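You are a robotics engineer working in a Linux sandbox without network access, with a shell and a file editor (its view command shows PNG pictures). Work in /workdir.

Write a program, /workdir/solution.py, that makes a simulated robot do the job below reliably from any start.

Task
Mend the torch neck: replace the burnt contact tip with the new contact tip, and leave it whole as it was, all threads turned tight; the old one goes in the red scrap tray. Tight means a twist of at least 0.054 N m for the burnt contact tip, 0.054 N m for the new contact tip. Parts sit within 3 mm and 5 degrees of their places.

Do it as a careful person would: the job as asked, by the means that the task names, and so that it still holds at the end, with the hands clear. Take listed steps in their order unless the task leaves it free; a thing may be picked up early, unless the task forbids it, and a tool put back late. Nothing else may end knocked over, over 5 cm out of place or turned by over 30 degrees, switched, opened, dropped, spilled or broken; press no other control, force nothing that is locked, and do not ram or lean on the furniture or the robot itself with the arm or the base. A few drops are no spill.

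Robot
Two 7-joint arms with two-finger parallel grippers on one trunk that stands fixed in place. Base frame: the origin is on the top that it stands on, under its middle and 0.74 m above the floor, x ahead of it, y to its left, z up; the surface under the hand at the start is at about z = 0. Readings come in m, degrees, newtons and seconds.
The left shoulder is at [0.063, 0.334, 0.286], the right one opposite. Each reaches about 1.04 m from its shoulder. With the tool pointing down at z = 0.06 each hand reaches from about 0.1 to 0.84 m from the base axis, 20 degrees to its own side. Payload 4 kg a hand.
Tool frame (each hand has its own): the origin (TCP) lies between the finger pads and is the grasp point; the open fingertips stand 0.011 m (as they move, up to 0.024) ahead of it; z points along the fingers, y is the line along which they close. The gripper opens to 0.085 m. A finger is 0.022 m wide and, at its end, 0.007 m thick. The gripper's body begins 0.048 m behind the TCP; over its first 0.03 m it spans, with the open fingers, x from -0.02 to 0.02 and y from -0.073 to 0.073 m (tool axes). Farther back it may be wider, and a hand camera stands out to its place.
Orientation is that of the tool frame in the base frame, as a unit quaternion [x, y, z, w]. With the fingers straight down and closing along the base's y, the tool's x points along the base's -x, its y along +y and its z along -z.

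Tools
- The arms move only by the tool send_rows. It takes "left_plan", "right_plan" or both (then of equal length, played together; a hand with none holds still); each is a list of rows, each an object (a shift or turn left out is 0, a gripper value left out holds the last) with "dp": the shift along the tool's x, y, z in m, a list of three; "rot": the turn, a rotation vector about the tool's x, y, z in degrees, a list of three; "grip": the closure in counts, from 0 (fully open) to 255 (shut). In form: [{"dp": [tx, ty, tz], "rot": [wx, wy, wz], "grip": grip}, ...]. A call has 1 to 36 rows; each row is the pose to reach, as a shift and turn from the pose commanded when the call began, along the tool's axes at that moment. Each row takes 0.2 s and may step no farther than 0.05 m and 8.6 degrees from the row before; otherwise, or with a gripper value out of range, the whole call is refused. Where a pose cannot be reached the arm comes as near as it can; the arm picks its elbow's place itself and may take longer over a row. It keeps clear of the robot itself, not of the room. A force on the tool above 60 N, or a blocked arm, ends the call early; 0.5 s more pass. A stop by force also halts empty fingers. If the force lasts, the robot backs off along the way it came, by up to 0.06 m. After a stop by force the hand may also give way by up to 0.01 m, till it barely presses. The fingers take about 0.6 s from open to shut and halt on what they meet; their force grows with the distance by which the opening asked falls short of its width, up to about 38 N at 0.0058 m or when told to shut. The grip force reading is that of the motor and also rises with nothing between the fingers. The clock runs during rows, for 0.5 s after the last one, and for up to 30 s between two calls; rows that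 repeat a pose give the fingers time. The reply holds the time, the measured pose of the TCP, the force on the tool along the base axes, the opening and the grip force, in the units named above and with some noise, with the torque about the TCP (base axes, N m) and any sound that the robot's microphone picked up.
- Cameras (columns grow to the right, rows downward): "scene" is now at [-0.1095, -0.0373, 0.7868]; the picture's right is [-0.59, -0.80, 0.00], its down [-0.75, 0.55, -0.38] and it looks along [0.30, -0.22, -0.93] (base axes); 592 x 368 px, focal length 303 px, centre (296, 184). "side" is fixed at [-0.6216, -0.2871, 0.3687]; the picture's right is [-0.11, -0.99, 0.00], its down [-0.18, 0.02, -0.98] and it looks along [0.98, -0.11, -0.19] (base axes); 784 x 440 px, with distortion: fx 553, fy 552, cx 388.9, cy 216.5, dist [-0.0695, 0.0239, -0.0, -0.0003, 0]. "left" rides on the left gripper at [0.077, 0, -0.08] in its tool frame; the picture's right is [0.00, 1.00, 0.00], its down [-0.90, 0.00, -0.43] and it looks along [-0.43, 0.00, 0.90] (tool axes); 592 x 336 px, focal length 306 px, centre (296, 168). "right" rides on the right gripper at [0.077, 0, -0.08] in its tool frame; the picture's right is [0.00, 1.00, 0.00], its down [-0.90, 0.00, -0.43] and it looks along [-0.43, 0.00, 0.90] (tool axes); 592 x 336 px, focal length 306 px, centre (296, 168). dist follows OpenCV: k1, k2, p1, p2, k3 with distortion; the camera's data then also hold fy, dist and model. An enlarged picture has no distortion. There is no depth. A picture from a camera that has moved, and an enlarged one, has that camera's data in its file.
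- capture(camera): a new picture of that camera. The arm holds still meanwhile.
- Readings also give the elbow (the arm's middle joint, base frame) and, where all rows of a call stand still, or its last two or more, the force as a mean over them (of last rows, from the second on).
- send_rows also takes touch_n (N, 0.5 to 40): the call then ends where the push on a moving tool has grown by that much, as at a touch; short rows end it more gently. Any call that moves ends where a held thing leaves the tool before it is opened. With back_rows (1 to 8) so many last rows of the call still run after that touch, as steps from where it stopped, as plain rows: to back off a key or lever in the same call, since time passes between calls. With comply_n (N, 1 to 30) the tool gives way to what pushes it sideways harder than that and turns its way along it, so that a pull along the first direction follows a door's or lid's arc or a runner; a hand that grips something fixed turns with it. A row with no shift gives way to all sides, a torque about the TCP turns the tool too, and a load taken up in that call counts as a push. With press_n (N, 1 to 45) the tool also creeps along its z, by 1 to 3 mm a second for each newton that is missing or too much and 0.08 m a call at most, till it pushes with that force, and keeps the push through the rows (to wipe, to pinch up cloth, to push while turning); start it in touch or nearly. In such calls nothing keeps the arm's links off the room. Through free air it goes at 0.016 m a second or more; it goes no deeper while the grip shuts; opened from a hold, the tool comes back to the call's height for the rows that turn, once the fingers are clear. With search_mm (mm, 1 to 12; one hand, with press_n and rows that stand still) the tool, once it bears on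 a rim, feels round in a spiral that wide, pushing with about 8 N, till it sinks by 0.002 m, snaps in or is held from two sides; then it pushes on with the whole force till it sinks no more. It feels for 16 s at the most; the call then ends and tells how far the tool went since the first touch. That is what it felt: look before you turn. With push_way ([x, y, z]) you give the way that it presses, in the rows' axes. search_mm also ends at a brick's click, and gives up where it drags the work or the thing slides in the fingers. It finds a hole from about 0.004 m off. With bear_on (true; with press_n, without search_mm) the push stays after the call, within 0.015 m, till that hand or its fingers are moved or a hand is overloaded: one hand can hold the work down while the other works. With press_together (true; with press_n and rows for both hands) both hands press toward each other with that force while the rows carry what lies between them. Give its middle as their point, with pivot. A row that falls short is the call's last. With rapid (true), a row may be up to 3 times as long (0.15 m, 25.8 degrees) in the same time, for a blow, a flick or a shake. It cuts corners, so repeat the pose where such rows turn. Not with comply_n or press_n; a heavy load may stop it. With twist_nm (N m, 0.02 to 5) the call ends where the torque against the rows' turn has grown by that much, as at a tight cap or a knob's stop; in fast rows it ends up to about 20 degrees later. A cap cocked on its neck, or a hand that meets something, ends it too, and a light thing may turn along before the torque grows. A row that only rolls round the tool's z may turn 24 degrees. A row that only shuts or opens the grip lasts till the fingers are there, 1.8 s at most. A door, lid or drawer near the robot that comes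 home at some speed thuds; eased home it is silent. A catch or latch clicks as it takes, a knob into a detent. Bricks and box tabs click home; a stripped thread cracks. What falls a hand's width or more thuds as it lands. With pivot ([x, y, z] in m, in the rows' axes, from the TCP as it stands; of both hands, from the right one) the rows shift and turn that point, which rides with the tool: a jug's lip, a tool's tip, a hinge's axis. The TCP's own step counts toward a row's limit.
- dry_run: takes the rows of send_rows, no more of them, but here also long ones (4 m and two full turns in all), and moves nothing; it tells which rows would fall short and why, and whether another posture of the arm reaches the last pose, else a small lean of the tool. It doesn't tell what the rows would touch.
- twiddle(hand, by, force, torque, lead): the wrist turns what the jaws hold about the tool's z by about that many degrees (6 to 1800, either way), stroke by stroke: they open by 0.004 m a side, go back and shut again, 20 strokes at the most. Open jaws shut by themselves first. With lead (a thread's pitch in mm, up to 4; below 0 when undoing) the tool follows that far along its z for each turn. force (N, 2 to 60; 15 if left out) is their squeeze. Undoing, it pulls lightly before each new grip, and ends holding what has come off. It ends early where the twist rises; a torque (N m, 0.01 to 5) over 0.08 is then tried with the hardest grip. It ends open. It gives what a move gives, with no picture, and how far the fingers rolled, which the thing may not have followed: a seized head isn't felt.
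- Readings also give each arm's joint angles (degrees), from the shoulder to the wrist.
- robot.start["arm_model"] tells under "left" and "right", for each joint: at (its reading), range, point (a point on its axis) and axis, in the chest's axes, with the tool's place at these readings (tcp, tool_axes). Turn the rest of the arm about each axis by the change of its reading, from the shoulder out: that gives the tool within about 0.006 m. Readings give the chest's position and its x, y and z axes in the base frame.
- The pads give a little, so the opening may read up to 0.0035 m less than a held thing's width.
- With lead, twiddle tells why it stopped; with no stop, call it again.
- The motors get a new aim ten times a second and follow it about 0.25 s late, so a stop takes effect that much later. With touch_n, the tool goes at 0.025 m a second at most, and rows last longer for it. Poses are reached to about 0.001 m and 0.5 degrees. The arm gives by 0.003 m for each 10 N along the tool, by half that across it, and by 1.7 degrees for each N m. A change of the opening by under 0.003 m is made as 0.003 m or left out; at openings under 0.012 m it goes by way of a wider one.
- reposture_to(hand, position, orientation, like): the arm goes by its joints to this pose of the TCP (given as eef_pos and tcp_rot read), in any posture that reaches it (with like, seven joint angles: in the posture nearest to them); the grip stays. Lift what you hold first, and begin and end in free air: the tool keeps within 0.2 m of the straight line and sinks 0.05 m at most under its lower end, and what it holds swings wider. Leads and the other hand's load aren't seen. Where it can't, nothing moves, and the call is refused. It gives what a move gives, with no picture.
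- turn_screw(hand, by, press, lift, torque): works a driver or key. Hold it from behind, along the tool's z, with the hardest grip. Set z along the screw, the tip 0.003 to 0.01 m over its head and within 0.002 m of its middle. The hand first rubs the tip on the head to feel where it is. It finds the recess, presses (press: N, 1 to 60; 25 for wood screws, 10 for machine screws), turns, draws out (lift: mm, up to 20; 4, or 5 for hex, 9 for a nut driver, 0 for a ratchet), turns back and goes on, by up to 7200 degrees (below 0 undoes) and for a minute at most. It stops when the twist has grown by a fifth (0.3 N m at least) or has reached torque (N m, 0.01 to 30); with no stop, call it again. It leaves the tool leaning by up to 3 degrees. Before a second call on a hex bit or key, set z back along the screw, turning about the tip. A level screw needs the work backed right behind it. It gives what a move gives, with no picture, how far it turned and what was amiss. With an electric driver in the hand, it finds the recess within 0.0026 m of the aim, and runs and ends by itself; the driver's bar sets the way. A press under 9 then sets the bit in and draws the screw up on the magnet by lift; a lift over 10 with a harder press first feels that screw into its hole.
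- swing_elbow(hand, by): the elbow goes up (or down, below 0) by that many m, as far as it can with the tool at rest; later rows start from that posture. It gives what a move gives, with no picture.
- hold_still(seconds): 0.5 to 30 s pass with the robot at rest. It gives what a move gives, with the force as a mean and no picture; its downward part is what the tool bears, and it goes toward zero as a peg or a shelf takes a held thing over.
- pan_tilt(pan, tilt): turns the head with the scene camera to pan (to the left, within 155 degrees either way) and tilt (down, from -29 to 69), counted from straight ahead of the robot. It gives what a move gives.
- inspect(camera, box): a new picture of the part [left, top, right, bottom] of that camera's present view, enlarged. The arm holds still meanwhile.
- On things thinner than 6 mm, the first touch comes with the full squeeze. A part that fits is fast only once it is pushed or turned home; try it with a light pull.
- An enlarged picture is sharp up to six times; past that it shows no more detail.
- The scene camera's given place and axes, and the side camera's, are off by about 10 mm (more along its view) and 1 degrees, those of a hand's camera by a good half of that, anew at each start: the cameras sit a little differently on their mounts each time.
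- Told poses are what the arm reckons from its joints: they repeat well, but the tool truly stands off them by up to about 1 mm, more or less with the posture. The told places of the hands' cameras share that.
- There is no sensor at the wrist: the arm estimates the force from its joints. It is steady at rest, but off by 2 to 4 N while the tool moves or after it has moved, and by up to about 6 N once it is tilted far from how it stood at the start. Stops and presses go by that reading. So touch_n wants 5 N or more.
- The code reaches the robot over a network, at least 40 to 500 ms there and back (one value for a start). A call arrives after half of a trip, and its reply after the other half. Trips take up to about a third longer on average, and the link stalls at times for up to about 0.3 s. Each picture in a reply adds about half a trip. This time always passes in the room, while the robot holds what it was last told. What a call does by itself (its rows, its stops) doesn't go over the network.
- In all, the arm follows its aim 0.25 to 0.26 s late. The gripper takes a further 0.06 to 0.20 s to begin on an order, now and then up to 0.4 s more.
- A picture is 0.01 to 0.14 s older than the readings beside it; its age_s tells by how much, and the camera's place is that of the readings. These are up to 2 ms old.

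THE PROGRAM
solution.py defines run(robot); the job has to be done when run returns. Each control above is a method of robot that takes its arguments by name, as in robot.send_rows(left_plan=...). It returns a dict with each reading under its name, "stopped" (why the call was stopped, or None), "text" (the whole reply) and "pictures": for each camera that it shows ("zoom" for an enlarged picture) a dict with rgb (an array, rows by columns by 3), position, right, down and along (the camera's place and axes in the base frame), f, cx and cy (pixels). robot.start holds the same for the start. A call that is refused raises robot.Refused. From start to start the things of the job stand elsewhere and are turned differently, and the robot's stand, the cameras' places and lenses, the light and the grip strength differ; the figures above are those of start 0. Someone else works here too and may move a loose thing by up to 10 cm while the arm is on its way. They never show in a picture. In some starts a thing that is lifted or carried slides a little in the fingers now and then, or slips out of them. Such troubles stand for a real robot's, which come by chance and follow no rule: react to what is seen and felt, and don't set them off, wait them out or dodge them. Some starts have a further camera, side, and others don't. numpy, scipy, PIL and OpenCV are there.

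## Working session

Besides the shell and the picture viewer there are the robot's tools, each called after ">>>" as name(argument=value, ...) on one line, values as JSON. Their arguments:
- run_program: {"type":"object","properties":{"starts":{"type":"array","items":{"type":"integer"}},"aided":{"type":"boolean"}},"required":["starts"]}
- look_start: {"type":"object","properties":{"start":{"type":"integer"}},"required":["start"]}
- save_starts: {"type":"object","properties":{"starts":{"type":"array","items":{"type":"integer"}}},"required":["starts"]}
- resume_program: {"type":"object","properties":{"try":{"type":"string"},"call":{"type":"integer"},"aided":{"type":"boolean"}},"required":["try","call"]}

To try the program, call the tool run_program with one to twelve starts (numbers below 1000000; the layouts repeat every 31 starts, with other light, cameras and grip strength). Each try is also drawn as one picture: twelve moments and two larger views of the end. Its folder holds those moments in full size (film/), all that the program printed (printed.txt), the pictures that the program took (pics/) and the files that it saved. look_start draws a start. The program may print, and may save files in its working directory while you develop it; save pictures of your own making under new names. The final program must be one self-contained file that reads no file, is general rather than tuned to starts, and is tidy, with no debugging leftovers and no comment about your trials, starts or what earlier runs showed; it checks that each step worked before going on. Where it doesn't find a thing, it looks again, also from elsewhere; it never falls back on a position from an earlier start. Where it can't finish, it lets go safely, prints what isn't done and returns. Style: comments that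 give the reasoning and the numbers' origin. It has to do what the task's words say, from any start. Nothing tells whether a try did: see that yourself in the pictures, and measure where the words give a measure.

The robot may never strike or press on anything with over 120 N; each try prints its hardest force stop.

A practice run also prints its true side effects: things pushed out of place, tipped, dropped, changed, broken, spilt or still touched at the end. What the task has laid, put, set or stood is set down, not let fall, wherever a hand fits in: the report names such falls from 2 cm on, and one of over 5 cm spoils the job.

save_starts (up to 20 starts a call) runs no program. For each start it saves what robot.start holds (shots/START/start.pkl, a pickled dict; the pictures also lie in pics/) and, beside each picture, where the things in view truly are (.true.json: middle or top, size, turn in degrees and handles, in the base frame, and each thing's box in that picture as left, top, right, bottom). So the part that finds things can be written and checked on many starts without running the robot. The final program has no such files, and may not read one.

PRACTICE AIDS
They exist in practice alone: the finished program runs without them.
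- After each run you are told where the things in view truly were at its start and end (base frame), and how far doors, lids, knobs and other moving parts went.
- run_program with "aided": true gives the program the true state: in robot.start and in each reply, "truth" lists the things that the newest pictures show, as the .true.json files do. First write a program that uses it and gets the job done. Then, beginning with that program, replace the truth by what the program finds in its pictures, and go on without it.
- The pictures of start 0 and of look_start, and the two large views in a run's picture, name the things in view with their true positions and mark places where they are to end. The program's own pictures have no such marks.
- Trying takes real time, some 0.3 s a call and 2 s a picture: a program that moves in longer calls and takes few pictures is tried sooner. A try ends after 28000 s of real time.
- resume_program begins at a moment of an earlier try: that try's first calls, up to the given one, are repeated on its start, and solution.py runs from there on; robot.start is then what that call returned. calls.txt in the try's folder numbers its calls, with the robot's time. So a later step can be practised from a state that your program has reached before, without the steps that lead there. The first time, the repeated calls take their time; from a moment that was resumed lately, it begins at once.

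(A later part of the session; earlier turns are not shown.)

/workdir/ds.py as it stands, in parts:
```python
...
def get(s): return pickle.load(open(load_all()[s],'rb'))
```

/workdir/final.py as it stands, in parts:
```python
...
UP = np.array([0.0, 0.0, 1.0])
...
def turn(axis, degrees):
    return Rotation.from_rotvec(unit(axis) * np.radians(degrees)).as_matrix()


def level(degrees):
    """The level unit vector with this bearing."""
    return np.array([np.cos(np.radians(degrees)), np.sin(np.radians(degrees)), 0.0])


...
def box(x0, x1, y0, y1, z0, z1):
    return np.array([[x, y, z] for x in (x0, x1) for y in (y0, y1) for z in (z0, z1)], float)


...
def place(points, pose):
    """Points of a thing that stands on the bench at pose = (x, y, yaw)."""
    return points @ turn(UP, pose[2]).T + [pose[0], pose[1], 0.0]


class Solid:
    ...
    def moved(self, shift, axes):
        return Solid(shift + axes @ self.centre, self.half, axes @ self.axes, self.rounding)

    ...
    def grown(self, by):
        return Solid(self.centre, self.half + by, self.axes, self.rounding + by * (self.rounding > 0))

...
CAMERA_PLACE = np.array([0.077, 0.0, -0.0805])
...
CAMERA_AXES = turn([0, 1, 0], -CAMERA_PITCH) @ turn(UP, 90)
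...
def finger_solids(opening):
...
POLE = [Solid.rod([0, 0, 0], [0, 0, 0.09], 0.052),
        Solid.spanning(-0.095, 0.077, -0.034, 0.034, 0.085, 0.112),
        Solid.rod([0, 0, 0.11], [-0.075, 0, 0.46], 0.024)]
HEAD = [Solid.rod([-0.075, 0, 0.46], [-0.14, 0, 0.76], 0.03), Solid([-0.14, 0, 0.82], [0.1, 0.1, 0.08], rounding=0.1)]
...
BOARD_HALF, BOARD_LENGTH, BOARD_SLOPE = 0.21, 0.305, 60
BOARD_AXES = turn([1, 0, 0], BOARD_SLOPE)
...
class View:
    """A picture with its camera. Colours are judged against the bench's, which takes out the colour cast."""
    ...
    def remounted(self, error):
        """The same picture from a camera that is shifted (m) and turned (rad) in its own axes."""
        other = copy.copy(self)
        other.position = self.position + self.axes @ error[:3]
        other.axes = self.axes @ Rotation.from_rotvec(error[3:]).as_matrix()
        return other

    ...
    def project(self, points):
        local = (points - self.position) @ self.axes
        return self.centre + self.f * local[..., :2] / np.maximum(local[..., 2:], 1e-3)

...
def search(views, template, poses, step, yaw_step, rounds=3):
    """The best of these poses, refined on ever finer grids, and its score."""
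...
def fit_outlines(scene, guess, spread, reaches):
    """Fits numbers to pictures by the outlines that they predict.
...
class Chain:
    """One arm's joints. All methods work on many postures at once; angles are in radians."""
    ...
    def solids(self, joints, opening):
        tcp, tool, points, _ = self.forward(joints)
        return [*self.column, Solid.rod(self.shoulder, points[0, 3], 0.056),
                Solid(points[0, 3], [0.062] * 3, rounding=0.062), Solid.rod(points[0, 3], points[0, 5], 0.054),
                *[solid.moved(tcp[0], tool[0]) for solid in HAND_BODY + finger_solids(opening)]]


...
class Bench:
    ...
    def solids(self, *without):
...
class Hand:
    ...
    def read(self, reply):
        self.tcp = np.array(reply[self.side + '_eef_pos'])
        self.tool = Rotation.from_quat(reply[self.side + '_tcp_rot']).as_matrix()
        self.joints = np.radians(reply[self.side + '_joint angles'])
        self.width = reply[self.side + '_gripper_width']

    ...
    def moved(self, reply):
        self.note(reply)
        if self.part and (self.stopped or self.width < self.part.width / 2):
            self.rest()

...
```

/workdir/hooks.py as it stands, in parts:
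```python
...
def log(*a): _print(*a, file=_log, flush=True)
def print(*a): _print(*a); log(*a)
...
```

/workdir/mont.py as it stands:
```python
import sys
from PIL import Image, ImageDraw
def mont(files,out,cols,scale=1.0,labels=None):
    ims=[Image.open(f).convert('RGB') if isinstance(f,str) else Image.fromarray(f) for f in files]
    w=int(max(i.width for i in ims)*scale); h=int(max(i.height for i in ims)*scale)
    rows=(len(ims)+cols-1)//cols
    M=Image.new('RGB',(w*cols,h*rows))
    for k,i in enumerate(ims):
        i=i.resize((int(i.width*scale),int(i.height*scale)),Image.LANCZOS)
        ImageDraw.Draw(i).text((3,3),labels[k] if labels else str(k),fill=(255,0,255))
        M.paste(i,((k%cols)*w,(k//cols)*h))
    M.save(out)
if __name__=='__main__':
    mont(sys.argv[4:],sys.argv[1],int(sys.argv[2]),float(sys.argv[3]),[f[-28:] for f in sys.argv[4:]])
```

```bash
cd /workdir && cat t50.py; cat fake.py | head -80; diff -r src src_drag | head -120
```

```text
from fake import *
from multiprocessing import Pool
LAY={s%31:s for s in load_all()}
PART={'tip':NEW_TIP,'noz':NOZZLE}[sys.argv[1]]
def named(b,K):
    out={'pole':POLE[:1],'arm':b.robot[5:7]+K.column}
    for n,shape,pose in (('clamp',CLAMP,b.clamp),('leaf',LEAFLET,b.leaflet),('holder',HOLDER,b.holder),('tray',TRAY,b.tray)):
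        if pose is not None: out[n]=[q.placed(pose) for q in shape]
    return out
def sample(L,k):
    s=LAY[L]; K,b=bench_of(s); rng=np.random.default_rng(L*1000+k); N=named(b,K)
    N['pole']=[Solid.rod([0,0,0],[0,0,.09],.05)]; N['tray']=[Solid.spanning(-.06,.06,-.045,.045,-.01,.026).placed(b.tray)]
    S=sum(N.values(),[])
    while True:
        c=(tips[s][0]+rng.random()*(b.clamp-tips[s][0])+rng.normal(0,.03,3) if PART is NEW_TIP else b.clamp+rng.normal(0,.05,3))*[1,1,0]
        if min(q.distance(c+.003*UP) for q in S)<.012+PART.width/2: continue
        # roll from c along an arc until something is met
        h=rng.uniform(0,360); way=rng.choice([-1,1]); length=rng.exponential(.06 if PART is NEW_TIP else .12); bend=rng.normal(0,600 if PART is NEW_TIP else 100)
        def gap(c,h):
            pose=PART.lying(c,h); P=np.vstack([q.skin(.003) for q in PART.solids_at(pose)]); return {n:min(q.distance(P).min() for q in Q) for n,Q in N.items()},pose
        g,pose=gap(c,h)
        if min(g.values())<0: continue
        for _ in range(int(length/.002)):
            c2,h2=c+.002*way*level(h+90),h+bend*.002
            g2,p2=gap(c2,h2)
            if min(g2.values())<0: break
            c,h,g,pose=c2,h2,g2,p2
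        if b.bears(c): return s,pose,g
def one(a):
    L,k=a; s,pose,g=sample(L,k); near=[n for n in sorted(g,key=g.get) if g[n]<.012]
    if not near: return (L,k,'open',True,'')
    out=io.StringIO(); ok=[]
    def prepare(job,true):
        b=job.bench; b.parts.pop(OLD_TIP); true[PART]=pose
        if PART is NEW_TIP:
            b.parts[NEW_TIP]=tips[s]; spots=job.nozzle_spots(); b.parts.pop(NEW_TIP)
            b.parts[NOZZLE]=true[NOZZLE]=NOZZLE.standing([p for p in spots if np.linalg.norm(p-pose[0])>.045][0])
        else: b.parts.pop(NOZZLE); b.parts[NEW_TIP]=NEW_TIP.standing(b.clamp,TIP_SEAT)
        job.hand.go(b.clamp*[1,1,0]+.25*UP,pointing_down(bearing(b.clamp-job.hand.chain.shoulder)+90))
        def step(): b.forget(PART); job.pick_up(PART); ok.append(1)
        return [step]
    with cl_.redirect_stdout(out): simulate(s,prepare=prepare)
    return (L,k,'+'.join(near),bool(ok),out.getvalue()[:150],pose)
if __name__=='__main__':
    jobs=[(L,k) for k in range(int(sys.argv[2])) for L in sorted(LAY)] if sys.argv[2].isdigit() else [r[:2] for r in pickle.load(open(f'mc_{sys.argv[1]}.pkl','rb')) if not r[3]]
    with Pool(2) as p: R=p.map(one,jobs,chunksize=2)
    if sys.argv[2].isdigit(): pickle.dump(R,open(f'mc_{sys.argv[1]}.pkl','wb'))
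    import collections as co
    C=co.Counter(r[2] for r in R); F=co.Counter(r[2] for r in R if not r[3])
    print(len(R),'fail',sum(F.values()),{k:f'{F[k]}/{v}' for k,v in C.most_common()})
    print([(r[0],r[1],r[2]) for r in R if not r[3]][:40])
from t11 import *
import io,contextlib as cl_
class Fake:
    class Refused(Exception): pass
    def __init__(s,start,K):
        s.start,s.K=start,K; s.q=np.radians(start['left_joint angles']); s.w=.085; s.job=None; s.legs=0; s.dist=0
        s.tcp,s.tool=(x[0] for x in K.forward(s.q)[:2])
    def reply(s,stopped=None,text=''):
        return {'stopped':stopped,'text':text,'left_eef_pos':list(s.tcp),'left_tcp_rot':list(Rotation.from_matrix(s.tool).as_quat()),'left_joint angles':list(np.degrees(s.q)),'left_gripper_width':s.w}
    def hold_still(s,seconds): return s.reply()
    def reposture_to(s,hand,position,orientation,like):
        s.dist+=np.abs(np.radians(like)-s.q).max(); s.legs+=1
        s.q=np.radians(like); s.tcp=np.array(position); s.tool=Rotation.from_quat(orientation).as_matrix(); return s.reply()
    def ends(s,plan):
        return np.array([s.tcp+s.tool@r.get('dp',[0,0,0]) for r in plan]),np.array([s.tool@Rotation.from_rotvec(r.get('rot',[0,0,0]),degrees=True).as_matrix() for r in plan])
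    def dry_run(s,left_plan):
        q,sl=s.K.posture(*s.ends(left_plan),s.q[2]); return {'text':'every row is in reach' if sl.min()>0 else 'no'}
    def send_rows(s,left_plan,**o):
        assert len(left_plan)<=36
        if 'grip' in left_plan[-1]:
            g=left_plan[-1]['grip']; s.w=.085*(1-g/255) if g<255 else s.next_w; return s.reply()
        P,R=s.ends(left_plan); s.tcp,s.tool=P[-1],R[-1]; st=None; h=s.job.hand
        if 'touch_n' in o and h.part:
            h.tcp,h.tool=s.tcp,s.tool; pose=h.part_pose(); low=min(x.skin(.003)[:,2].min() for x in h.part.solids_at(pose))
            fl=s.job.bench.floor_at(pose[0][None]*[1,1,0])[0] if not s.job.bench.over_neck(pose) else {NOZZLE:NOZZLE_SEAT}.get(h.part,TIP_LOOSE)
            if low<fl: s.tcp=s.tcp+(fl-low)*UP; st='touch'
        q,sl=s.K.posture(s.tcp[None],s.tool[None],s.q[2])
        if sl[0]<0: print('   !! slide out of reach',np.degrees(q[0]).round())
        s.q=q[0]; return s.reply(st)
    def twiddle(s,hand,by,lead,**o):
        s.tool=s.tool@turn(UP,by); q,sl=s.K.posture(s.tcp[None],s.tool[None],s.q[2]); s.q=q[0]; s.spans.append(by)
        return s.reply(None,'fingers rolled: 100 stopped: come off its thread rose to the torque')
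def simulate(s,tip=None,seed=0,verbose=False,prepare=None):
    rng=np.random.default_rng(seed); K,b=bench_of(s); st=pickle.load(open(f'shots/{s%31}/start.pkl','rb'))
    robot=Fake(st,K); robot.spans=[]; job=Job(robot); robot.job=job; sc=job.scout; job.bench=sc.bench=b; sc.hand=hand=Hand(robot,'left',b); notes=[]
    true={NEW_TIP:tip or tips[s],NOZZLE:NOZZLE.standing(b.clamp,NOZZLE_SEAT),OLD_TIP:OLD_TIP.standing(b.clamp,TIP_SEAT)}
    b.parts[NOZZLE]=true[NOZZLE]; b.parts[OLD_TIP]=true[OLD_TIP]
    class V: 
        def __init__(v): v.position=hand.tcp+hand.tool@CAMERA_PLACE
    def locate(part):
        b.forget(part)
        if not b.over_neck(true[part]): hand.look_at(true[part][0]*[1,1,0],.22)
        b.parts[part]=true[part]; b.sightings[part]=[V()]
    sc.locate=locate; sc.look_again=lambda p:None; sc.measure_hold=lambda:None; sc.is_bare=lambda p:True; sc.neck_offset=lambda *a:np.zeros(3)
    sc.tray_holds=lambda p:(hand.look_at(b.tray*[1,1,0],.22),True)[1]
    sc.check_tray=lambda *a:b.tray
    hand.overview=lambda **k:None; globals()['find_tray']=lambda v:b.tray; Job.scrap_old_tip.__globals__['find_tray']=lambda v:b.tray
    def rise(part,last): b.parts[part]=part.standing(b.clamp,part.seat); return 0.
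    sc.rise_on_neck=rise
    g=hand.grasp
    def grasp(part,hold):
        robot.next_w=hold.width; notes.append(f'{part.name[:3]}{hold.slant:.0f}'); return g(part,hold)
    hand.grasp=grasp
    r=hand.release
    def release():
        part,pose=hand.part,hand.part_pose(); r()
        if not b.over_neck(pose) and not (part is NOZZLE and upright(pose)):
            if part is NEW_TIP: notes.append(f'@{pose[0][0]:.2f},{pose[0][1]:.2f},h{bearing(pose[1]):.0f},t{angle_between(pose[1],UP)-98:.0f}')
            pose=part.lying(pose[0]+rng.normal(0,.004,3),bearing(pose[1])+rng.normal(0,6),b.floor_at)
        elif part is NOZZLE and not b.over_neck(pose): notes.append(f'@{pose[0][0]:.2f},{pose[0][1]:.2f}')
        true[part]=pose
    hand.release=release
    fails=[0]; go=hand.go
    def go2(*a):
        ok=go(*a); fails[0]+=not ok; return ok
    hand.go=go2
    t=time.time(); out=io.StringIO(); done=0
    with cl_.redirect_stdout(sys.stdout if verbose else out):
        if prepare: steps=prepare(job,true)
        else: steps=(lambda:notes.append(hand.begin_turn(*[b.clamp*[1,1,0]+.29*UP+.03*level(bearing(K.shoulder-b.clamp))]*2,.085,(130,-130,90,-90,60,-60))[1]),job.get_ready,job.take_off_nozzle,job.scrap_old_tip,job.fit_new_tip,job.refit_nozzle,job.stand_clear)
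        for step in steps:
            if not job.attempt(step,5): break
            done+=1
    print(s%31,'OK ' if done==len(steps) else f'FAIL{done}',f'{time.time()-t:.0f}s gofail {fails[0]} legs {robot.legs} {np.degrees(robot.dist)/20:.0f}s',robot.spans,*notes,out.getvalue().replace('\n','|').replace('Setback:','')[:300],flush=True)
if __name__=='__main__':
    S=sorted(load_all(),key=lambda s:s%31)
    for s in S:
        if len(sys.argv)<2 or str(s%31) in sys.argv[1:] or sys.argv[1]==['even','odd'][s%31%2]: simulate(s)
diff -r src/a_geom.py src_drag/a_geom.py
45,48c45,48
< def leaning_tools(leans, step):
<     """Tool axes that point straight down or lean by these degrees, toward bearings a step apart, turned all round."""
<     leans = [np.eye(3)] + [turn(level(way), lean) for lean in leans for way in range(0, 360, step)]
<     return np.array([lean @ pointing_down(yaw) for lean in leans for yaw in range(0, 360, 30)])
---
> def leaning_tools(leans, way_step, yaw_step=30):
>     """Tool axes that point straight down or lean by these degrees: every way, and turned every way."""
>     leans = [np.eye(3)] + [turn(level(way), lean) for lean in leans for way in range(0, 360, way_step)]
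>     return np.array([lean @ pointing_down(yaw) for lean in leans for yaw in range(0, 360, yaw_step)])
diff -r src/f_hold.py src_drag/f_hold.py
64c64
< def free_grips(chain, solids, part, pose, rng):
---
> def free_grips(chain, solids, part, pose):
69c69
<     axes, found = frame(pose[1], UP), []
---
>     rng, axes, found = np.random.default_rng(0), frame(pose[1], UP), []
81c81
<         for generation in range(12):
---
>         for generation in range(5):
105c105
<             offspring += 0.6 * 0.85 ** generation * spread * rng.normal(size=offspring.shape)
---
>             offspring += 0.4 * 0.75 ** generation * spread * rng.normal(size=offspring.shape)
diff -r src/g_bench.py src_drag/g_bench.py
73c73
<         grid, self.wall = pose_grid(self.clamp, 0.5, 0.01, [0.0]), []
---
>         grid = pose_grid(self.clamp, 0.5, 0.01, [0.0])
79d78
<         self.wall_off(columns)
89,90c88,89
<         """Behind the leaflet there may be a wall. Stay short of the leaflet's back, of these parts of the robot, or
<         3 cm (the head camera's error) short of the bench's edge, whichever is farthest."""
---
>         """Behind the leaflet there may be a wall. Stay short of the leaflet's back, or of where the robot
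>         already was."""
96,97c95
<         farthest = max((points @ back).max(initial=-1)
<                        for points in [self.spots + 0.03 * back] + [solid.skin(0.05) for solid in things])
---
>         farthest = max((solid.skin(0.05) @ back).max() for solid in things)
136a135,165
> 
> 
> def drags(chain, bench, part):
>     """Ways to draw a lying part out of a corner under the shut fingertips, best first, as (tcp, tool, shift).
> 
>     They keep within 25 degrees of its axis, since sideways it would roll out from under them."""
>     (middle, axis), solids = bench.parts[part], [BENCH] + bench.solids(part)
>     tools = leaning_tools(range(10, 61, 10), 20, 15)
>     # The fingertips bear with their lowest corner, or with the middle of an edge that is level to within 2 mm.
>     corners = box(-PAD_HALF_WIDTH, PAD_HALF_WIDTH, -0.007, 0.007, *[fingertip_lead(0)] * 2) @ tools.transpose(0, 2, 1)
>     lowest = corners[..., 2:].min(1, keepdims=True)
>     weights = np.exp((lowest - corners[..., 2:]) / 0.002)
>     bearings = (corners * weights).sum(1) / weights.sum(1) * [1, 1, 0] + lowest[:, 0] * UP
>     tops = [middle + along * axis + radius * UP for low, high, radius in part.cylinders if radius > 0.45 * part.width
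>             for along in np.arange(low + 0.0015, high, 0.009)]
>     tcps, tools = np.vstack([top - bearings for top in tops]), np.tile(tools, (len(tops), 1, 1))
>     body, heights = np.vstack([solid.skin(0.003) for solid in part.solids_at((middle, axis))]), np.array([0, 0.05, 0.1, 0.2])
>     at_start, found = room(chain, solids, tcps, tools, [0]), []
>     for way in bearing(axis) + np.array([0, 25, -25, 180, 155, 205]):
>         gaps = at_start.copy()
>         for length in np.arange(0.01, 0.061, 0.01):
>             shift, alive = length * level(way), gaps > 0.002
>             if not alive.any() or bench.gap_at(body + shift, part).min() < min(bench.gap_at(body, part).min(), 0) - 0.0005:
>                 break
>             gaps[alive] = np.minimum(gaps[alive], room(chain, solids, tcps[alive] + shift, tools[alive], [0]))
>             # Over the place where it ends, the hand wants a funnel of free air that widens by 3 cm in 10.
>             air = (bench.gap_at(middle + shift + np.outer(heights, UP), part) - 0.3 * heights).min()
>             found += [(air + 3 * gaps[i], i, shift) for i in np.argsort(-gaps)[:3] if gaps[i] > 0.002 and length > 0.015]
>     return [(tcps[i], tools[i], shift) for _, i, shift in sorted(found, key=lambda drag: -drag[0])]
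> 
> 
diff -r src/i_scout.py src_drag/i_scout.py
61c61
<         bench.wall_off(self.arm_solids(side, start))    # for the first move; the bench's edge is mapped after that
---
>         bench.wall_off(self.arm_solids(side, start))
diff -r src/j_job.py src_drag/j_job.py
86c86
<             yield sorted(free_grips(hand.chain, [BENCH] + solids, part, pose, hand.rng),
---
>             yield sorted(free_grips(hand.chain, [BENCH] + solids, part, pose),
94a95,110
> 
>     def drag_out(self, part):
>         """Draws a part that lies where no grip fits out into the open, under the shut fingertips."""
>         bench, hand = self.bench, self.hand
>         middle, axis = bench.parts[part]
>         hand.set_opening(0)
>         options = ((tcp + hand.way_out(tcp, tool, 0, 0.04, part), tool, tcp, shift)
>                    for tcp, tool, shift in drags(hand.chain, bench, part))
>         hover, tool, tcp, shift = hand.go_to_one(options, f'grip the {part.name}')
>         hand.slide(tcp + 0.15 * (hover - tcp), tool, step=0.005)
>         hand.feel(tcp - 0.002 * UP, 5)
>         hand.slide(hand.tcp - 0.002 * UP)   # the arm gives, so this presses with 7 to 13 N
>         hand.slide(hand.tcp + shift, step=0.003, touch_n=25)
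>         hand.withdraw(0.04, part)
>         bench.parts[part] = middle + shift, axis
>         bench.forget(part)
```

```bash
cd /workdir && for f in runs/07*/printed.txt; do echo "$(echo $f | cut -d/ -f2) L$(( $(echo $f | sed 's/.*start\([0-9]*\).*/\1/') % 31 )) $(grep -o 'wall [0-9.]* spots [0-9]* leaf \[[^]]*\] [-0-9.]*' $f) $(grep '   bench' $(dirname $f)/log.txt | cut -c1-110)"; done; cat t11.py | head -40; cat ds.py | head -30
```

```text
070_start231 L14 wall 0.400 spots 2209 leaf [-6. -0.] -0.8    bench ('clamp', array([  0.0241,  -0.1805, 135.6754])) ('leaflet', array([  0.206 ,  -0.2458, 316.25  ])) (
070_start232 L15 wall 0.408 spots 2037 leaf [-16.  11.] -2.2    bench ('clamp', array([  0.0255,  -0.1802, 135.2679])) ('leaflet', array([  0.2014,  -0.2352, 311.75  ])) (
070_start233 L16 wall 0.393 spots 2255 leaf [-7.  2.] -1.1    bench ('clamp', array([  0.0244,  -0.1808, 135.1354])) ('leaflet', array([  0.26  ,  -0.1689, 299.875 ])) (
070_start234 L17 wall 0.415 spots 1931 leaf [-2.  1.] -1.0    bench ('clamp', array([  0.0245,  -0.1805, 134.9571])) ('leaflet', array([  0.2317,  -0.1821, 317.    ])) (
070_start235 L18 wall 0.358 spots 2270 leaf [ 6. -3.] 1.6    bench ('clamp', array([ 0.1098, -0.155 , 89.5725])) ('leaflet', array([-0.118 , -0.0219, 79.625 ])) ('holde
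070_start236 L19 wall 0.410 spots 2169 leaf [-1. -1.] -0.9    bench ('clamp', array([  0.0247,  -0.1798, 134.4705])) ('leaflet', array([  0.2756,  -0.1948, 298.125 ])) (
070_start237 L20 wall 0.394 spots 2646 leaf [-24. -11.] 1.4    bench ('clamp', array([  0.0256,  -0.1803, 135.2926])) ('leaflet', array([  0.3225,  -0.1669, 337.375 ])) (
070_start238 L21 wall 0.402 spots 2532 leaf [-3.  3.] 0.9    bench ('clamp', array([  0.0247,  -0.1808, 134.52  ])) ('leaflet', array([  0.3294,  -0.1868, 296.875 ])) (
070_start239 L22 wall 0.372 spots 2464 leaf [ 2. -7.] -0.9    bench ('clamp', array([ 0.1099, -0.2047, 89.7733])) ('leaflet', array([-0.1298, -0.0037, 75.125 ])) ('holde
070_start240 L23 wall 0.387 spots 1784 leaf [-4. -6.] 1.9    bench ('clamp', array([  0.0247,  -0.18  , 135.607 ])) ('leaflet', array([  0.1997,  -0.0985, 313.875 ])) (
070_start241 L24 wall 0.360 spots 2343 leaf [ 76. 830.] -7.1    bench ('clamp', array([ 0.1099, -0.0549, 90.0157])) ('leaflet', array([-0.117 ,  0.0245, 82.875 ])) ('holde
070_start242 L25 wall 0.370 spots 2594 leaf [ 3. -5.] -1.0    bench ('clamp', array([ 0.1101, -0.1551, 90.9267])) ('leaflet', array([-0.1146,  0.0296, 79.    ])) ('holde
071_start243 L26 wall 0.370 spots 2494 leaf [5. 1.] 0.4    bench ('clamp', array([ 0.1095, -0.1548, 90.2103])) ('leaflet', array([-0.123 ,  0.0655, 73.375 ])) ('holde
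071_start244 L27 wall 0.364 spots 2151 leaf [119. 861.] -5.6    bench ('clamp', array([ 0.1107, -0.1051, 90.4648])) ('leaflet', array([-0.0736,  0.0058, 84.375 ])) ('holde
071_start245 L28 wall 0.362 spots 2450 leaf [ 7. -1.] -1.6    bench ('clamp', array([ 0.1093, -0.2041, 89.6803])) ('leaflet', array([-0.082, -0.117, 85.375])) ('holder',
071_start246 L29 wall 0.415 spots 2097 leaf [-7.  1.] -2.4    bench ('clamp', array([  0.0248,  -0.1803, 135.4525])) ('leaflet', array([  0.2292,  -0.2132, 310.625 ])) (
071_start247 L30 wall 0.364 spots 2397 leaf [12. -4.] -0.1    bench ('clamp', array([ 0.1103, -0.1554, 90.4088])) ('leaflet', array([-0.0697, -0.0079, 85.875 ])) ('holde
071_start248 L0 wall 0.407 spots 2271 leaf [-10.   2.] -1.4    bench ('clamp', array([  0.0253,  -0.1802, 135.8914])) ('leaflet', array([  0.2996,  -0.134 , 330.625 ])) (
071_start249 L1 wall 0.361 spots 2171 leaf [ 4. -2.] 0.0    bench ('clamp', array([ 0.1099, -0.1551, 89.7367])) ('leaflet', array([ -0.0948,  -0.1019, 100.    ])) ('ho
071_start250 L2 wall 0.394 spots 2407 leaf [-11.  -2.] -3.1    bench ('clamp', array([  0.0253,  -0.18  , 135.4481])) ('leaflet', array([  0.2625,  -0.0863, 327.875 ])) (
071_start251 L3 wall 0.410 spots 2299 leaf [-3. -2.] -1.6    bench ('clamp', array([  0.0251,  -0.1804, 134.656 ])) ('leaflet', array([  0.2835,  -0.2485, 316.375 ])) (
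071_start252 L4 wall 0.365 spots 2132 leaf [ 7. -0.] -1.0    bench ('clamp', array([ 0.1103, -0.1546, 90.4695])) ('leaflet', array([-0.0725, -0.0683, 89.    ])) ('holde
071_start253 L5 wall 0.409 spots 2519 leaf [-3.  3.] -0.1    bench ('clamp', array([  0.0253,  -0.1799, 134.9404])) ('leaflet', array([  0.3725,  -0.208 , 332.875 ])) (
071_start254 L6 wall 0.396 spots 2847 leaf [ 2. -1.] 2.8    bench ('clamp', array([ 0.1101, -0.1546, 89.8446])) ('leaflet', array([ -0.1387,   0.1261, 110.75  ])) ('ho
072_start214 L28 wall 0.360 spots 2131 leaf [ 21. -16.] -7.2    bench ('clamp', array([ 0.1108, -0.2054, 89.7283])) ('leaflet', array([-0.0673, -0.1325, 79.75  ])) ('holde
072_start231 L14 wall 0.405 spots 2125 leaf [-6. -1.] -0.9    bench ('clamp', array([  0.0241,  -0.1805, 135.6563])) ('leaflet', array([  0.206 ,  -0.2467, 316.125 ])) (
072_start232 L15 wall 0.408 spots 2036 leaf [-6. -2.] -2.5    bench ('clamp', array([  0.0255,  -0.1803, 135.2417])) ('leaflet', array([  0.212 ,  -0.2484, 311.5   ])) (
072_start233 L16 wall 0.393 spots 2247 leaf [-6.  1.] -0.8    bench ('clamp', array([  0.0245,  -0.1807, 135.0828])) ('leaflet', array([  0.2617,  -0.1701, 300.25  ])) (
072_start237 L20 wall 0.394 spots 2700 leaf [-9. -3.] 0.5    bench ('clamp', array([  0.0256,  -0.1803, 135.3663])) ('leaflet', array([  0.3375,  -0.1594, 336.5   ])) (
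072_start238 L21 wall 0.402 spots 2508 leaf [-5.  5.] 0.5    bench ('clamp', array([  0.0246,  -0.1808, 134.5082])) ('leaflet', array([  0.3268,  -0.1843, 296.5   ])) (
072_start244 L27 wall 0.364 spots 2038 leaf [122. 863.] -5.2    bench ('clamp', array([ 0.1106, -0.1053, 90.4599])) ('leaflet', array([-0.071 ,  0.0081, 84.75  ])) ('holde
072_start249 L1 wall 0.361 spots 2209 leaf [ 5. -3.] -0.4    bench ('clamp', array([ 0.1099, -0.1551, 89.7266])) ('leaflet', array([-0.0942, -0.1035, 99.625 ])) ('holde
from t3 import *
tips=pickle.load(open('tips.pkl','rb')); cal=pickle.load(open('cal.pkl','rb'))
def bench_of(s):
    d=get(s); th=d['truth']; st=pickle.load(open(f'shots/{s%31}/start.pkl','rb')); KL,KR=Chain(st,'left'),Chain(st,'right')
    T=th['torch nozzle']; b=Bench(); b.clamp=cl=np.array([*T['centre'][:2],T['yaw']]); b.holder=np.array([*(place(np.array([.16,.02,0]),cl)[:2]),cl[2]+90])
    right=KR.solids(np.radians([-90,8,0,97,0,75,0]),.085); b.robot=POLE+HEAD+right; b.tray=np.array([*th['scrap']['top'][:2],th['scrap']['yaw']])
    if 'leaflet' in th:
        L=th['leaflet']; b.leaflet=np.array([*(np.array(L['centre'])-.0965*level(L['yaw']+90))[:2],L['yaw']])
    b.wall_off(KL.solids(np.radians(st['left_joint angles']),.085))
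    tint=bench_tint(d['log'][0]['cam']); b.overviews=[View(d['log'][0]['cam'],tint)]+hviews(d,(2,4,6),cal[s][:6])
    b.map_spots(KL.column+KR.column); return KL,b
def plan_img(b,K,extra=(),pts=()):
    g=pose_grid([.1,-.15],.45,.003,[0.]); n=int(np.sqrt(len(g))); im=np.full((n,n,3),40,np.uint8)
    for z,c in((.3,(90,90,120)),(.1,(130,130,160)),(.003,(200,200,200))):
        im[(np.min([q.distance(g+z*UP) for q in b.solids()+K.column],0)<0).reshape(n,n)]=c
    px=lambda P:tuple(np.int32((np.array(P[:2])-g[0,:2])/.003))
    for p in b.spots: cv2.circle(im,px(p),0,(160,110,40),-1)
    for a,e,c in extra: cv2.line(im,px(a),px(e),c,1); cv2.circle(im,px(a),3,c,-1)
    return np.ascontiguousarray(im[::-1])
if __name__=='__main__':
  ims=[]; S=sorted(load_all())
  for s in S:
    t=time.time(); K,b=bench_of(s); goal=NEW_TIP.standing(b.clamp,TIP_LOOSE)
    H=[h for h in slanted_holds(NEW_TIP) if best_turns(K,b.solids(),h,goal)[0][0]>.012]
    st=list(itertools.islice(staging_poses(K,b,NEW_TIP,H[:4],tips[s][0]),3000))
    print(s,s%31,len(b.spots),[round(h.slant) for h in H],len(st),[(p[0][:2],round(bearing(p[1])),round(g*1e3)) for p,g in st[:1]],round(time.time()-t,1),flush=True)
    ims.append(plan_img(b,K,[(tips[s][0],tips[s][0]+.04*tips[s][1],(255,0,0))]+[(p[0],p[0]+.08*p[1],(0,255,0)) for p,g in st[:1]]))
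  mont(ims,'v/a.png',6,0.85,[str(s) for s in S])
import pickle,glob,re
def load_all():
    out={}
    for f in sorted(glob.glob('/workdir/runs/*/data.pkl')):
        out[int(re.search(r'start(\d+)',f).group(1))]=f
    return out
def get(s): return pickle.load(open(load_all()[s],'rb'))
```

```bash
cd /workdir && cat dev.py rv.py t3.py | head -70; cat > t60.py <<'EOF'
from dev import *
import glob,re,pickle,sys
from mont import mont
def load(run):
    V=pickle.load(open(run+'/views.pkl','rb')); err=V[-1]['error']; out=[]
    K={s:Chain(pickle.load(open('shots/0/start.pkl','rb')),s) for s in('left','right')}
    robot=POLE+HEAD+K['right'].solids(np.radians([-90,8,0,97,0,75,0]),.085)+K['left'].column
    for d in V:
        p=dict(d['picture']); p['rgb']=cv2.imdecode(p['rgb'],1)
        if p['f']>340: continue
        v=View(p,d['tint']); tool=v.axes@CAMERA_AXES.T; v.position=d['tcp']+tool@CAMERA_PLACE
        v.screens=[s.moved(d['tcp'],tool).grown(.002) for s in finger_solids(d['width'])]+[s.grown(.002) for s in robot]
        v=v.remounted(err); v.raw=p['rgb']; v.n=d['n']; out.append(v)
    L=V[0]['truth'].get('leaflet') or V[-1]['truth']['leaflet']
    true=np.array([*(np.array(L['centre'])-.0965*level(L['yaw']+90))[:2],L['yaw']])
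    est=np.array(eval(re.search(r"'leaflet', array\((\[[^]]*\])",open(run+'/log.txt').read()).group(1)))
    return out,true,est
FACE=box(-BOARD_HALF,BOARD_HALF,0,BOARD_LENGTH,0,0)@BOARD_AXES.T
def draw(v,pose,c,im):
    P=place(FACE[[0,2,6,4]],pose)
    for a,b in zip(P,np.roll(P,-1,0)):
        q=np.linspace(a,b,60); ok=((q-v.position)@v.axes)[:,2]>.03
        for u in v.project(q[ok]): cv2.circle(im,tuple(np.int32(u)),1,c,-1)
if __name__=='__main__':
    ims=[]
    for run in sys.argv[1:]:
        V,true,est=load('runs/'+run)
        for v in V[:3]:
            im=v.raw.copy(); draw(v,true,(0,255,0),im); draw(v,est,(255,0,255),im); ims.append(im)
    mont(ims,'o.png',3,1.0)
EOF
export OMP_NUM_THREADS=1 OPENBLAS_NUM_THREADS=1; python3 t60.py 072_start232 070_start237 072_start214
```

```text
import glob,sys,pickle,time
for _f in sorted(glob.glob('/workdir/src/*.py')): exec(compile(open(_f).read(),_f,'exec'))
from ds import *
from mont import mont
np.set_printoptions(precision=3,suppress=True,linewidth=200)
def draw(view,groups,crop=None,z=1):
    im=cv2.resize(np.uint8(view.rgb),None,fx=z,fy=z,interpolation=cv2.INTER_CUBIC)
    for look,spots,*_ in outline_samples(view,groups):
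        for u,v in spots*z: cv2.circle(im,(int(u),int(v)),0 if z==1 else 1,(0,255,0),-1)
    if crop is not None:
        u,v=(view.project(np.array(crop[0]))*z).astype(int); h=crop[1]; im=np.pad(im,((h,h),(h,h),(0,0))); u=np.clip(u,0,im.shape[1]-2*h); v=np.clip(v,0,im.shape[0]-2*h); im=im[v:v+2*h,u:u+2*h]
    return im
def wire(im,view,solids,col=(0,255,0)):
    for s in solids:
        P=s.centre+box(-1,1,-1,1,-1,1)*s.half@s.axes.T; uv=view.project(P)
        if np.abs(uv).max()>1e4: continue
        for i in range(8):
            for b in (1,2,4):
                if not i&b: cv2.line(im,tuple(np.int32((uv[i]-.5)*16)),tuple(np.int32((uv[i|b]-.5)*16)),col,1,cv2.LINE_AA,4)
    return im
from dev import *
def views_of(D):
    return pickle.load(open(D+'/views.pkl','rb'))
def mkview(e):
    p=dict(e['picture']); p['rgb']=cv2.imdecode(p['rgb'],1)
    v=View(p,e['tint']); tool=v.axes@CAMERA_AXES.T; v.position=e['tcp']+tool@CAMERA_PLACE
    v.screens=[s.moved(e['tcp'],tool).grown(.0005) for s in finger_solids(e['width'])]
    return v.remounted(e['error'])
from dev import *
def hviews(d,idx,err=None):
    tint=bench_tint(d['log'][4]['cam']); out=[]
    for i in idx:
        e=d['log'][i]; v=View(e['cam'],tint); v.position=e['p']+v.axes@CAMERA_AXES.T@CAMERA_PLACE
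        R=v.axes@CAMERA_AXES.T; v.screens=[s.moved(e['p'],R).grown(0.004) for s in finger_solids(e['w'])]
        out.append(v if err is None else v.remounted(err))
    return out
def clampg(pose,d):
    P=lambda ps:[place(p,pose) for p in ps]
    return [('black',P([box(-d[0],d[0],-d[1],d[1],0,d[2])])),
            ('bright',P([ring(d[6],d[5],a*d[3],b*d[4],16) for a in(-1,1) for b in(-1,1)])),
            (None,P([box(-.029,.029,-.023,.023,.01,.05),np.vstack([ring(.016,.05),ring(.016,.12),ring(.011,.136)])])),
            ('dim',P([np.vstack([ring(d[8],d[7]),ring(d[9],d[7]-0.006)])]))]
D0=np.array([0.0597,0.0396,0.010,0.048,0.028,0.0125,0.0052,0.142,0.0101,0.0114])
if __name__=='__main__':
  for look in ('black','dim'):
    out=[]; t=time.time()
    for s in sorted(load_all())[:16]:
        d=get(s); T=d['truth']['torch nozzle']; views=hviews(d,(3,5,7,9))
        g=np.r_[np.zeros(6),np.array(T['centre'][:2])+[.004,-.003],T['yaw']+2,D0]; sp=np.r_[[.005]*3,[.01]*3,.01,.01,3,[1e-3,1e-3,1e-6,1e-3,1e-3,1e-3,1e-3,1e-6,1e-3,1e-3]]
        def sc(x):
            G=clampg(x[6:9],x[9:]); G[0]=(look,G[0][1]); return [v.remounted(x[:6]) for v in views],G
        x,sup=fit_outlines(sc,g,sp,(0.012,0.008,0.004,0.002,0.001,0.001))
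        out.append(np.r_[x[:3]*1e3,np.degrees(x[3:6]),(x[6:8]-T['centre'][:2])*1e3,x[8]-T['yaw'],x[9:]*1e3,sup])
        if look=='dim': print(s,out[-1].round(2))
    print(look,time.time()-t); print('med',np.median(out,0).round(2)); print('std',np.std(out,0).round(2))
```

View /workdir/o.png

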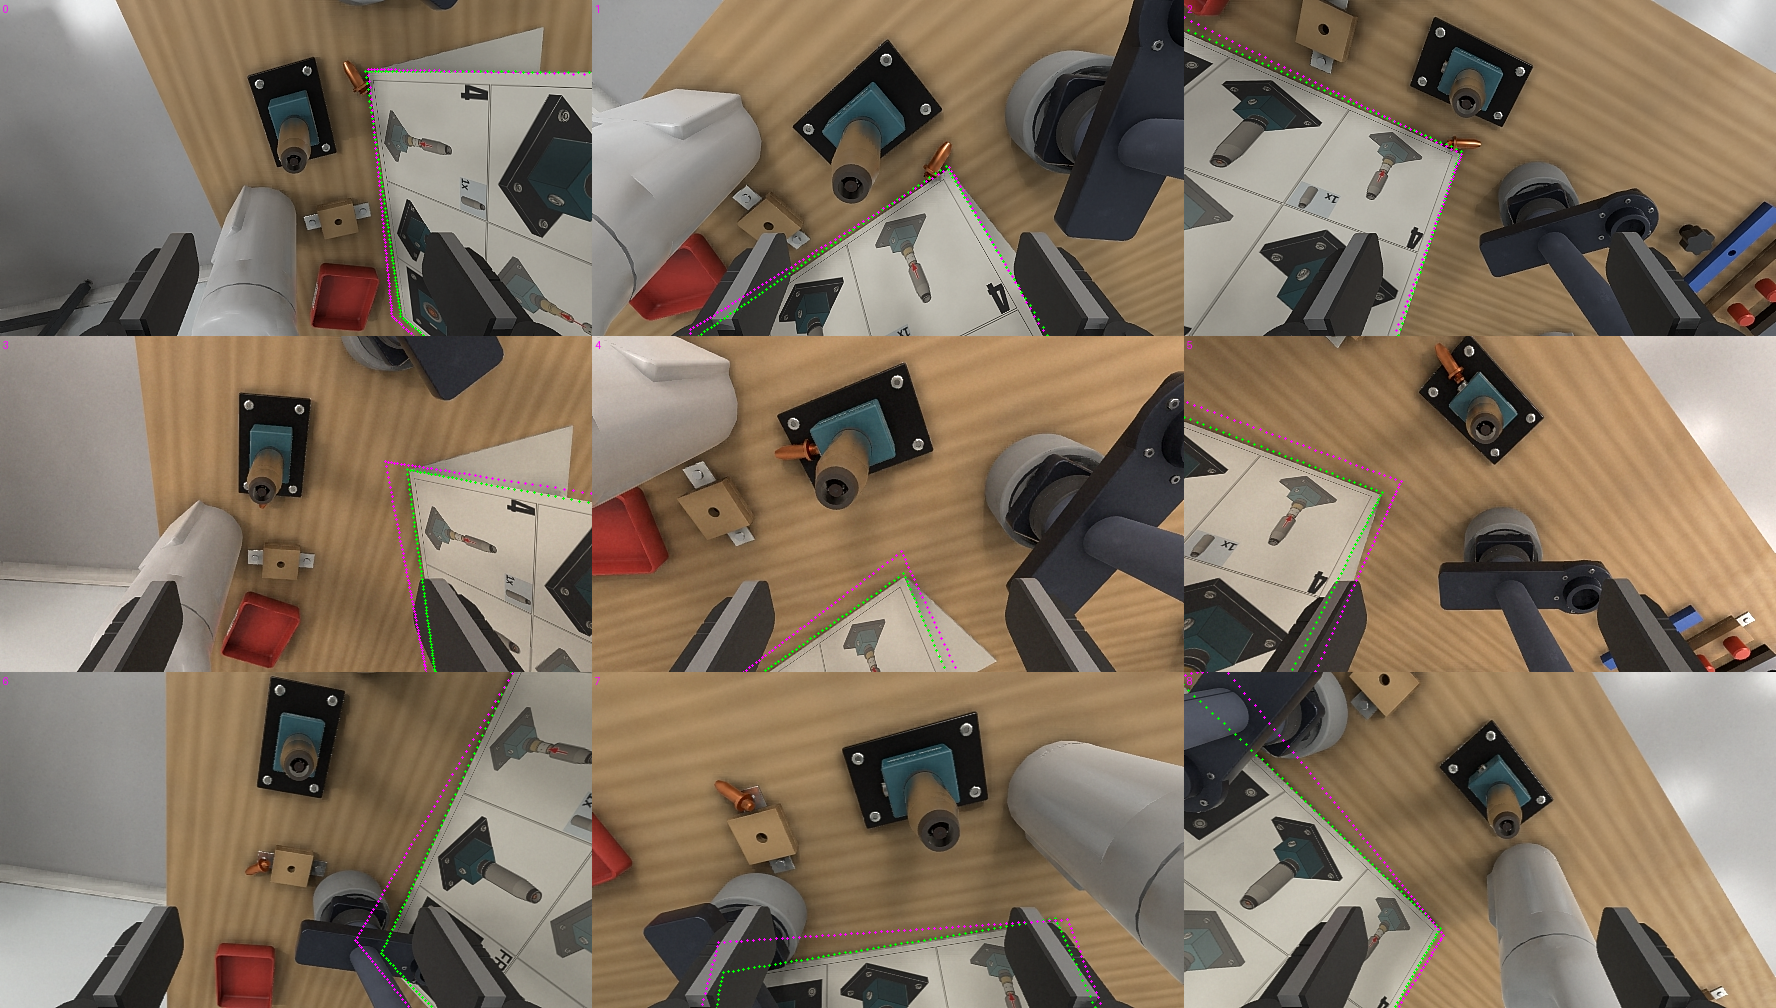

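```bash
cd /workdir && cat > t61.py <<'EOF'
from t60 import *
from multiprocessing import Pool
def fit_leaflet(views, pose, reaches=(0.03,0.02, 0.01, 0.005, 0.003),up=.1):
    edges = np.linspace(-BOARD_HALF, BOARD_HALF, 7)
    tiles = [box(x0, x1, 0, up, 0, 0) @ BOARD_AXES.T for x0, x1 in zip(edges, edges[1:])]
    return fit_outlines(lambda x: (views, [('colourless', [place(tile, x) for tile in tiles])]), pose, [0.015, 0.015, 4], reaches)
def err(p,t):
    # error at both lower corners, across the board's foot, and along it
    c=np.array([[-BOARD_HALF,0,0],[BOARD_HALF,0,0]]); d=(place(c,p)-place(c,t))@turn(UP,t[2])*1e3
    return np.r_[d[:,1],d[0,0]].round().astype(int)
def one(run):
    V,true,est=load(run); t=time.time()
    p,s=fit_leaflet(V[:3],est); p2,s2=fit_leaflet(V[:3],est,up=.05)
    return f'{run[5:]} L{int(run.split("start")[1])%31:2d} est {err(est,true)} fit {err(p,true)} {s:.2f} | {err(p2,true)} {s2:.2f} moved {np.abs(err(p,est)).max()} {time.time()-t:.1f}s'
if __name__=='__main__':
    with Pool(2) as P:
        for l in P.imap(one,sorted(glob.glob('runs/07[012]_*'))): print(l)
EOF
export OMP_NUM_THREADS=1 OPENBLAS_NUM_THREADS=1; python3 t61.py
```

```text
070_start231 L14 est [-2 -7 -4] fit [-2  5 -3] 0.43 | [-2  6 -3] 0.49 moved 13 0.4s
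070_start232 L15 est [  4 -12 -19] fit [ 3  4 -2] 0.46 | [ 3  4 -2] 0.47 moved 17 0.4s
070_start233 L16 est [-1 -9 -5] fit [-1  3 -1] 0.65 | [-1  3 -1] 0.59 moved 13 0.5s
070_start234 L17 est [ 3 -4 -2] fit [ 1  1 -1] 0.58 | [ 1  1 -1] 0.56 moved 5 0.4s
070_start235 L18 est [-12   0  -2] fit [-2 12 -2] 0.35 | [ 2  2 -2] 0.48 moved 12 0.4s
070_start236 L19 est [ 2 -5  0] fit [ 0 -1  1] 0.66 | [0 0 1] 0.58 moved 4 0.4s
070_start237 L20 est [-25 -15 -18] fit [ 2  6 -8] 0.45 | [ 2  6 -5] 0.52 moved 27 0.4s
070_start238 L21 est [-5  2 -3] fit [1 0 2] 0.65 | [1 0 2] 0.65 moved 6 0.6s
070_start239 L22 est [ 0 -7 -7] fit [1 1 2] 0.67 | [2 1 1] 0.64 moved 8 0.5s
070_start240 L23 est [-14   0   2] fit [ 0  4 -4] 0.56 | [0 4 2] 0.54 moved 14 0.3s
070_start241 L24 est [ -49 -102  831] fit [-44 -91 832] 0.72 | [-44 -91 832] 0.56 moved 10 0.3s
070_start242 L25 est [ 0 -8 -4] fit [ 2  8 -6] 0.54 | [ 2  8 -6] 0.57 moved 15 0.3s
071_start243 L26 est [-6 -3  2] fit [ 2  7 -2] 0.56 | [ 2  7 -2] 0.44 moved 10 0.4s
071_start244 L27 est [ -98 -139  862] fit [ -88 -125  857] 0.55 | [ -88 -125  857] 0.61 moved 14 0.3s
071_start245 L28 est [ -1 -13  -1] fit [3 2 0] 0.62 | [3 2 0] 0.56 moved 15 0.4s
071_start246 L29 est [  4 -14  -5] fit [ 1  4 -2] 0.58 | [ 2  4 -1] 0.54 moved 18 0.4s
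071_start247 L30 est [-12 -13  -3] fit [ 2  2 -3] 0.61 | [ 2  2 -3] 0.57 moved 15 0.3s
071_start248 L 0 est [  2  -8 -10] fit [  4   6 -10] 0.47 | [ 4  6 -6] 0.49 moved 14 0.4s
071_start249 L 1 est [-4 -4 -2] fit [ 2  3 -2] 0.53 | [ 3  3 -3] 0.55 moved 7 0.4s
071_start250 L 2 est [  5 -18  -8] fit [ 3  5 -3] 0.59 | [ 3  5 -3] 0.58 moved 23 0.4s
071_start251 L 3 est [ 3 -9 -1] fit [ 2 -1  0] 0.56 | [ 2 -1  0] 0.53 moved 8 0.5s
071_start252 L 4 est [ -3 -11   0] fit [ 1  3 -6] 0.56 | [ 1  3 -6] 0.58 moved 13 0.7s
071_start253 L 5 est [ 2  1 -4] fit [  4   1 -13] 0.40 | [ 4  1 -8] 0.46 moved 9 0.4s
071_start254 L 6 est [-11   9  -1] fit [  0  -3 -11] 0.20 | [ 0 -3 -7] 0.29 moved 12 0.3s
072_start214 L28 est [  4 -49 -14] fit [ 1  0 -2] 0.64 | [ 1  0 -2] 0.56 moved 51 0.4s
072_start231 L14 est [-2 -8 -4] fit [-2  5 -3] 0.45 | [-2  6 -3] 0.47 moved 14 0.4s
072_start232 L15 est [  4 -15  -2] fit [ 3  3 -2] 0.50 | [ 3  3 -2] 0.50 moved 18 0.4s
072_start233 L16 est [-2 -7 -3] fit [ 0  3 -1] 0.64 | [ 0  3 -1] 0.59 moved 11 0.4s
072_start237 L20 est [-9 -5 -7] fit [ 2  6 -8] 0.46 | [ 2  6 -4] 0.52 moved 11 0.3s
072_start238 L21 est [-5 -1 -7] fit [1 0 2] 0.64 | [1 0 3] 0.65 moved 9 0.4s
072_start244 L27 est [-102 -141  864] fit [ -88 -125  857] 0.55 | [ -88 -125  857] 0.61 moved 15 0.2s
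072_start249 L 1 est [-3 -6 -4] fit [ 3  2 -3] 0.57 | [ 3  2 -3] 0.56 moved 8 0.2s
```

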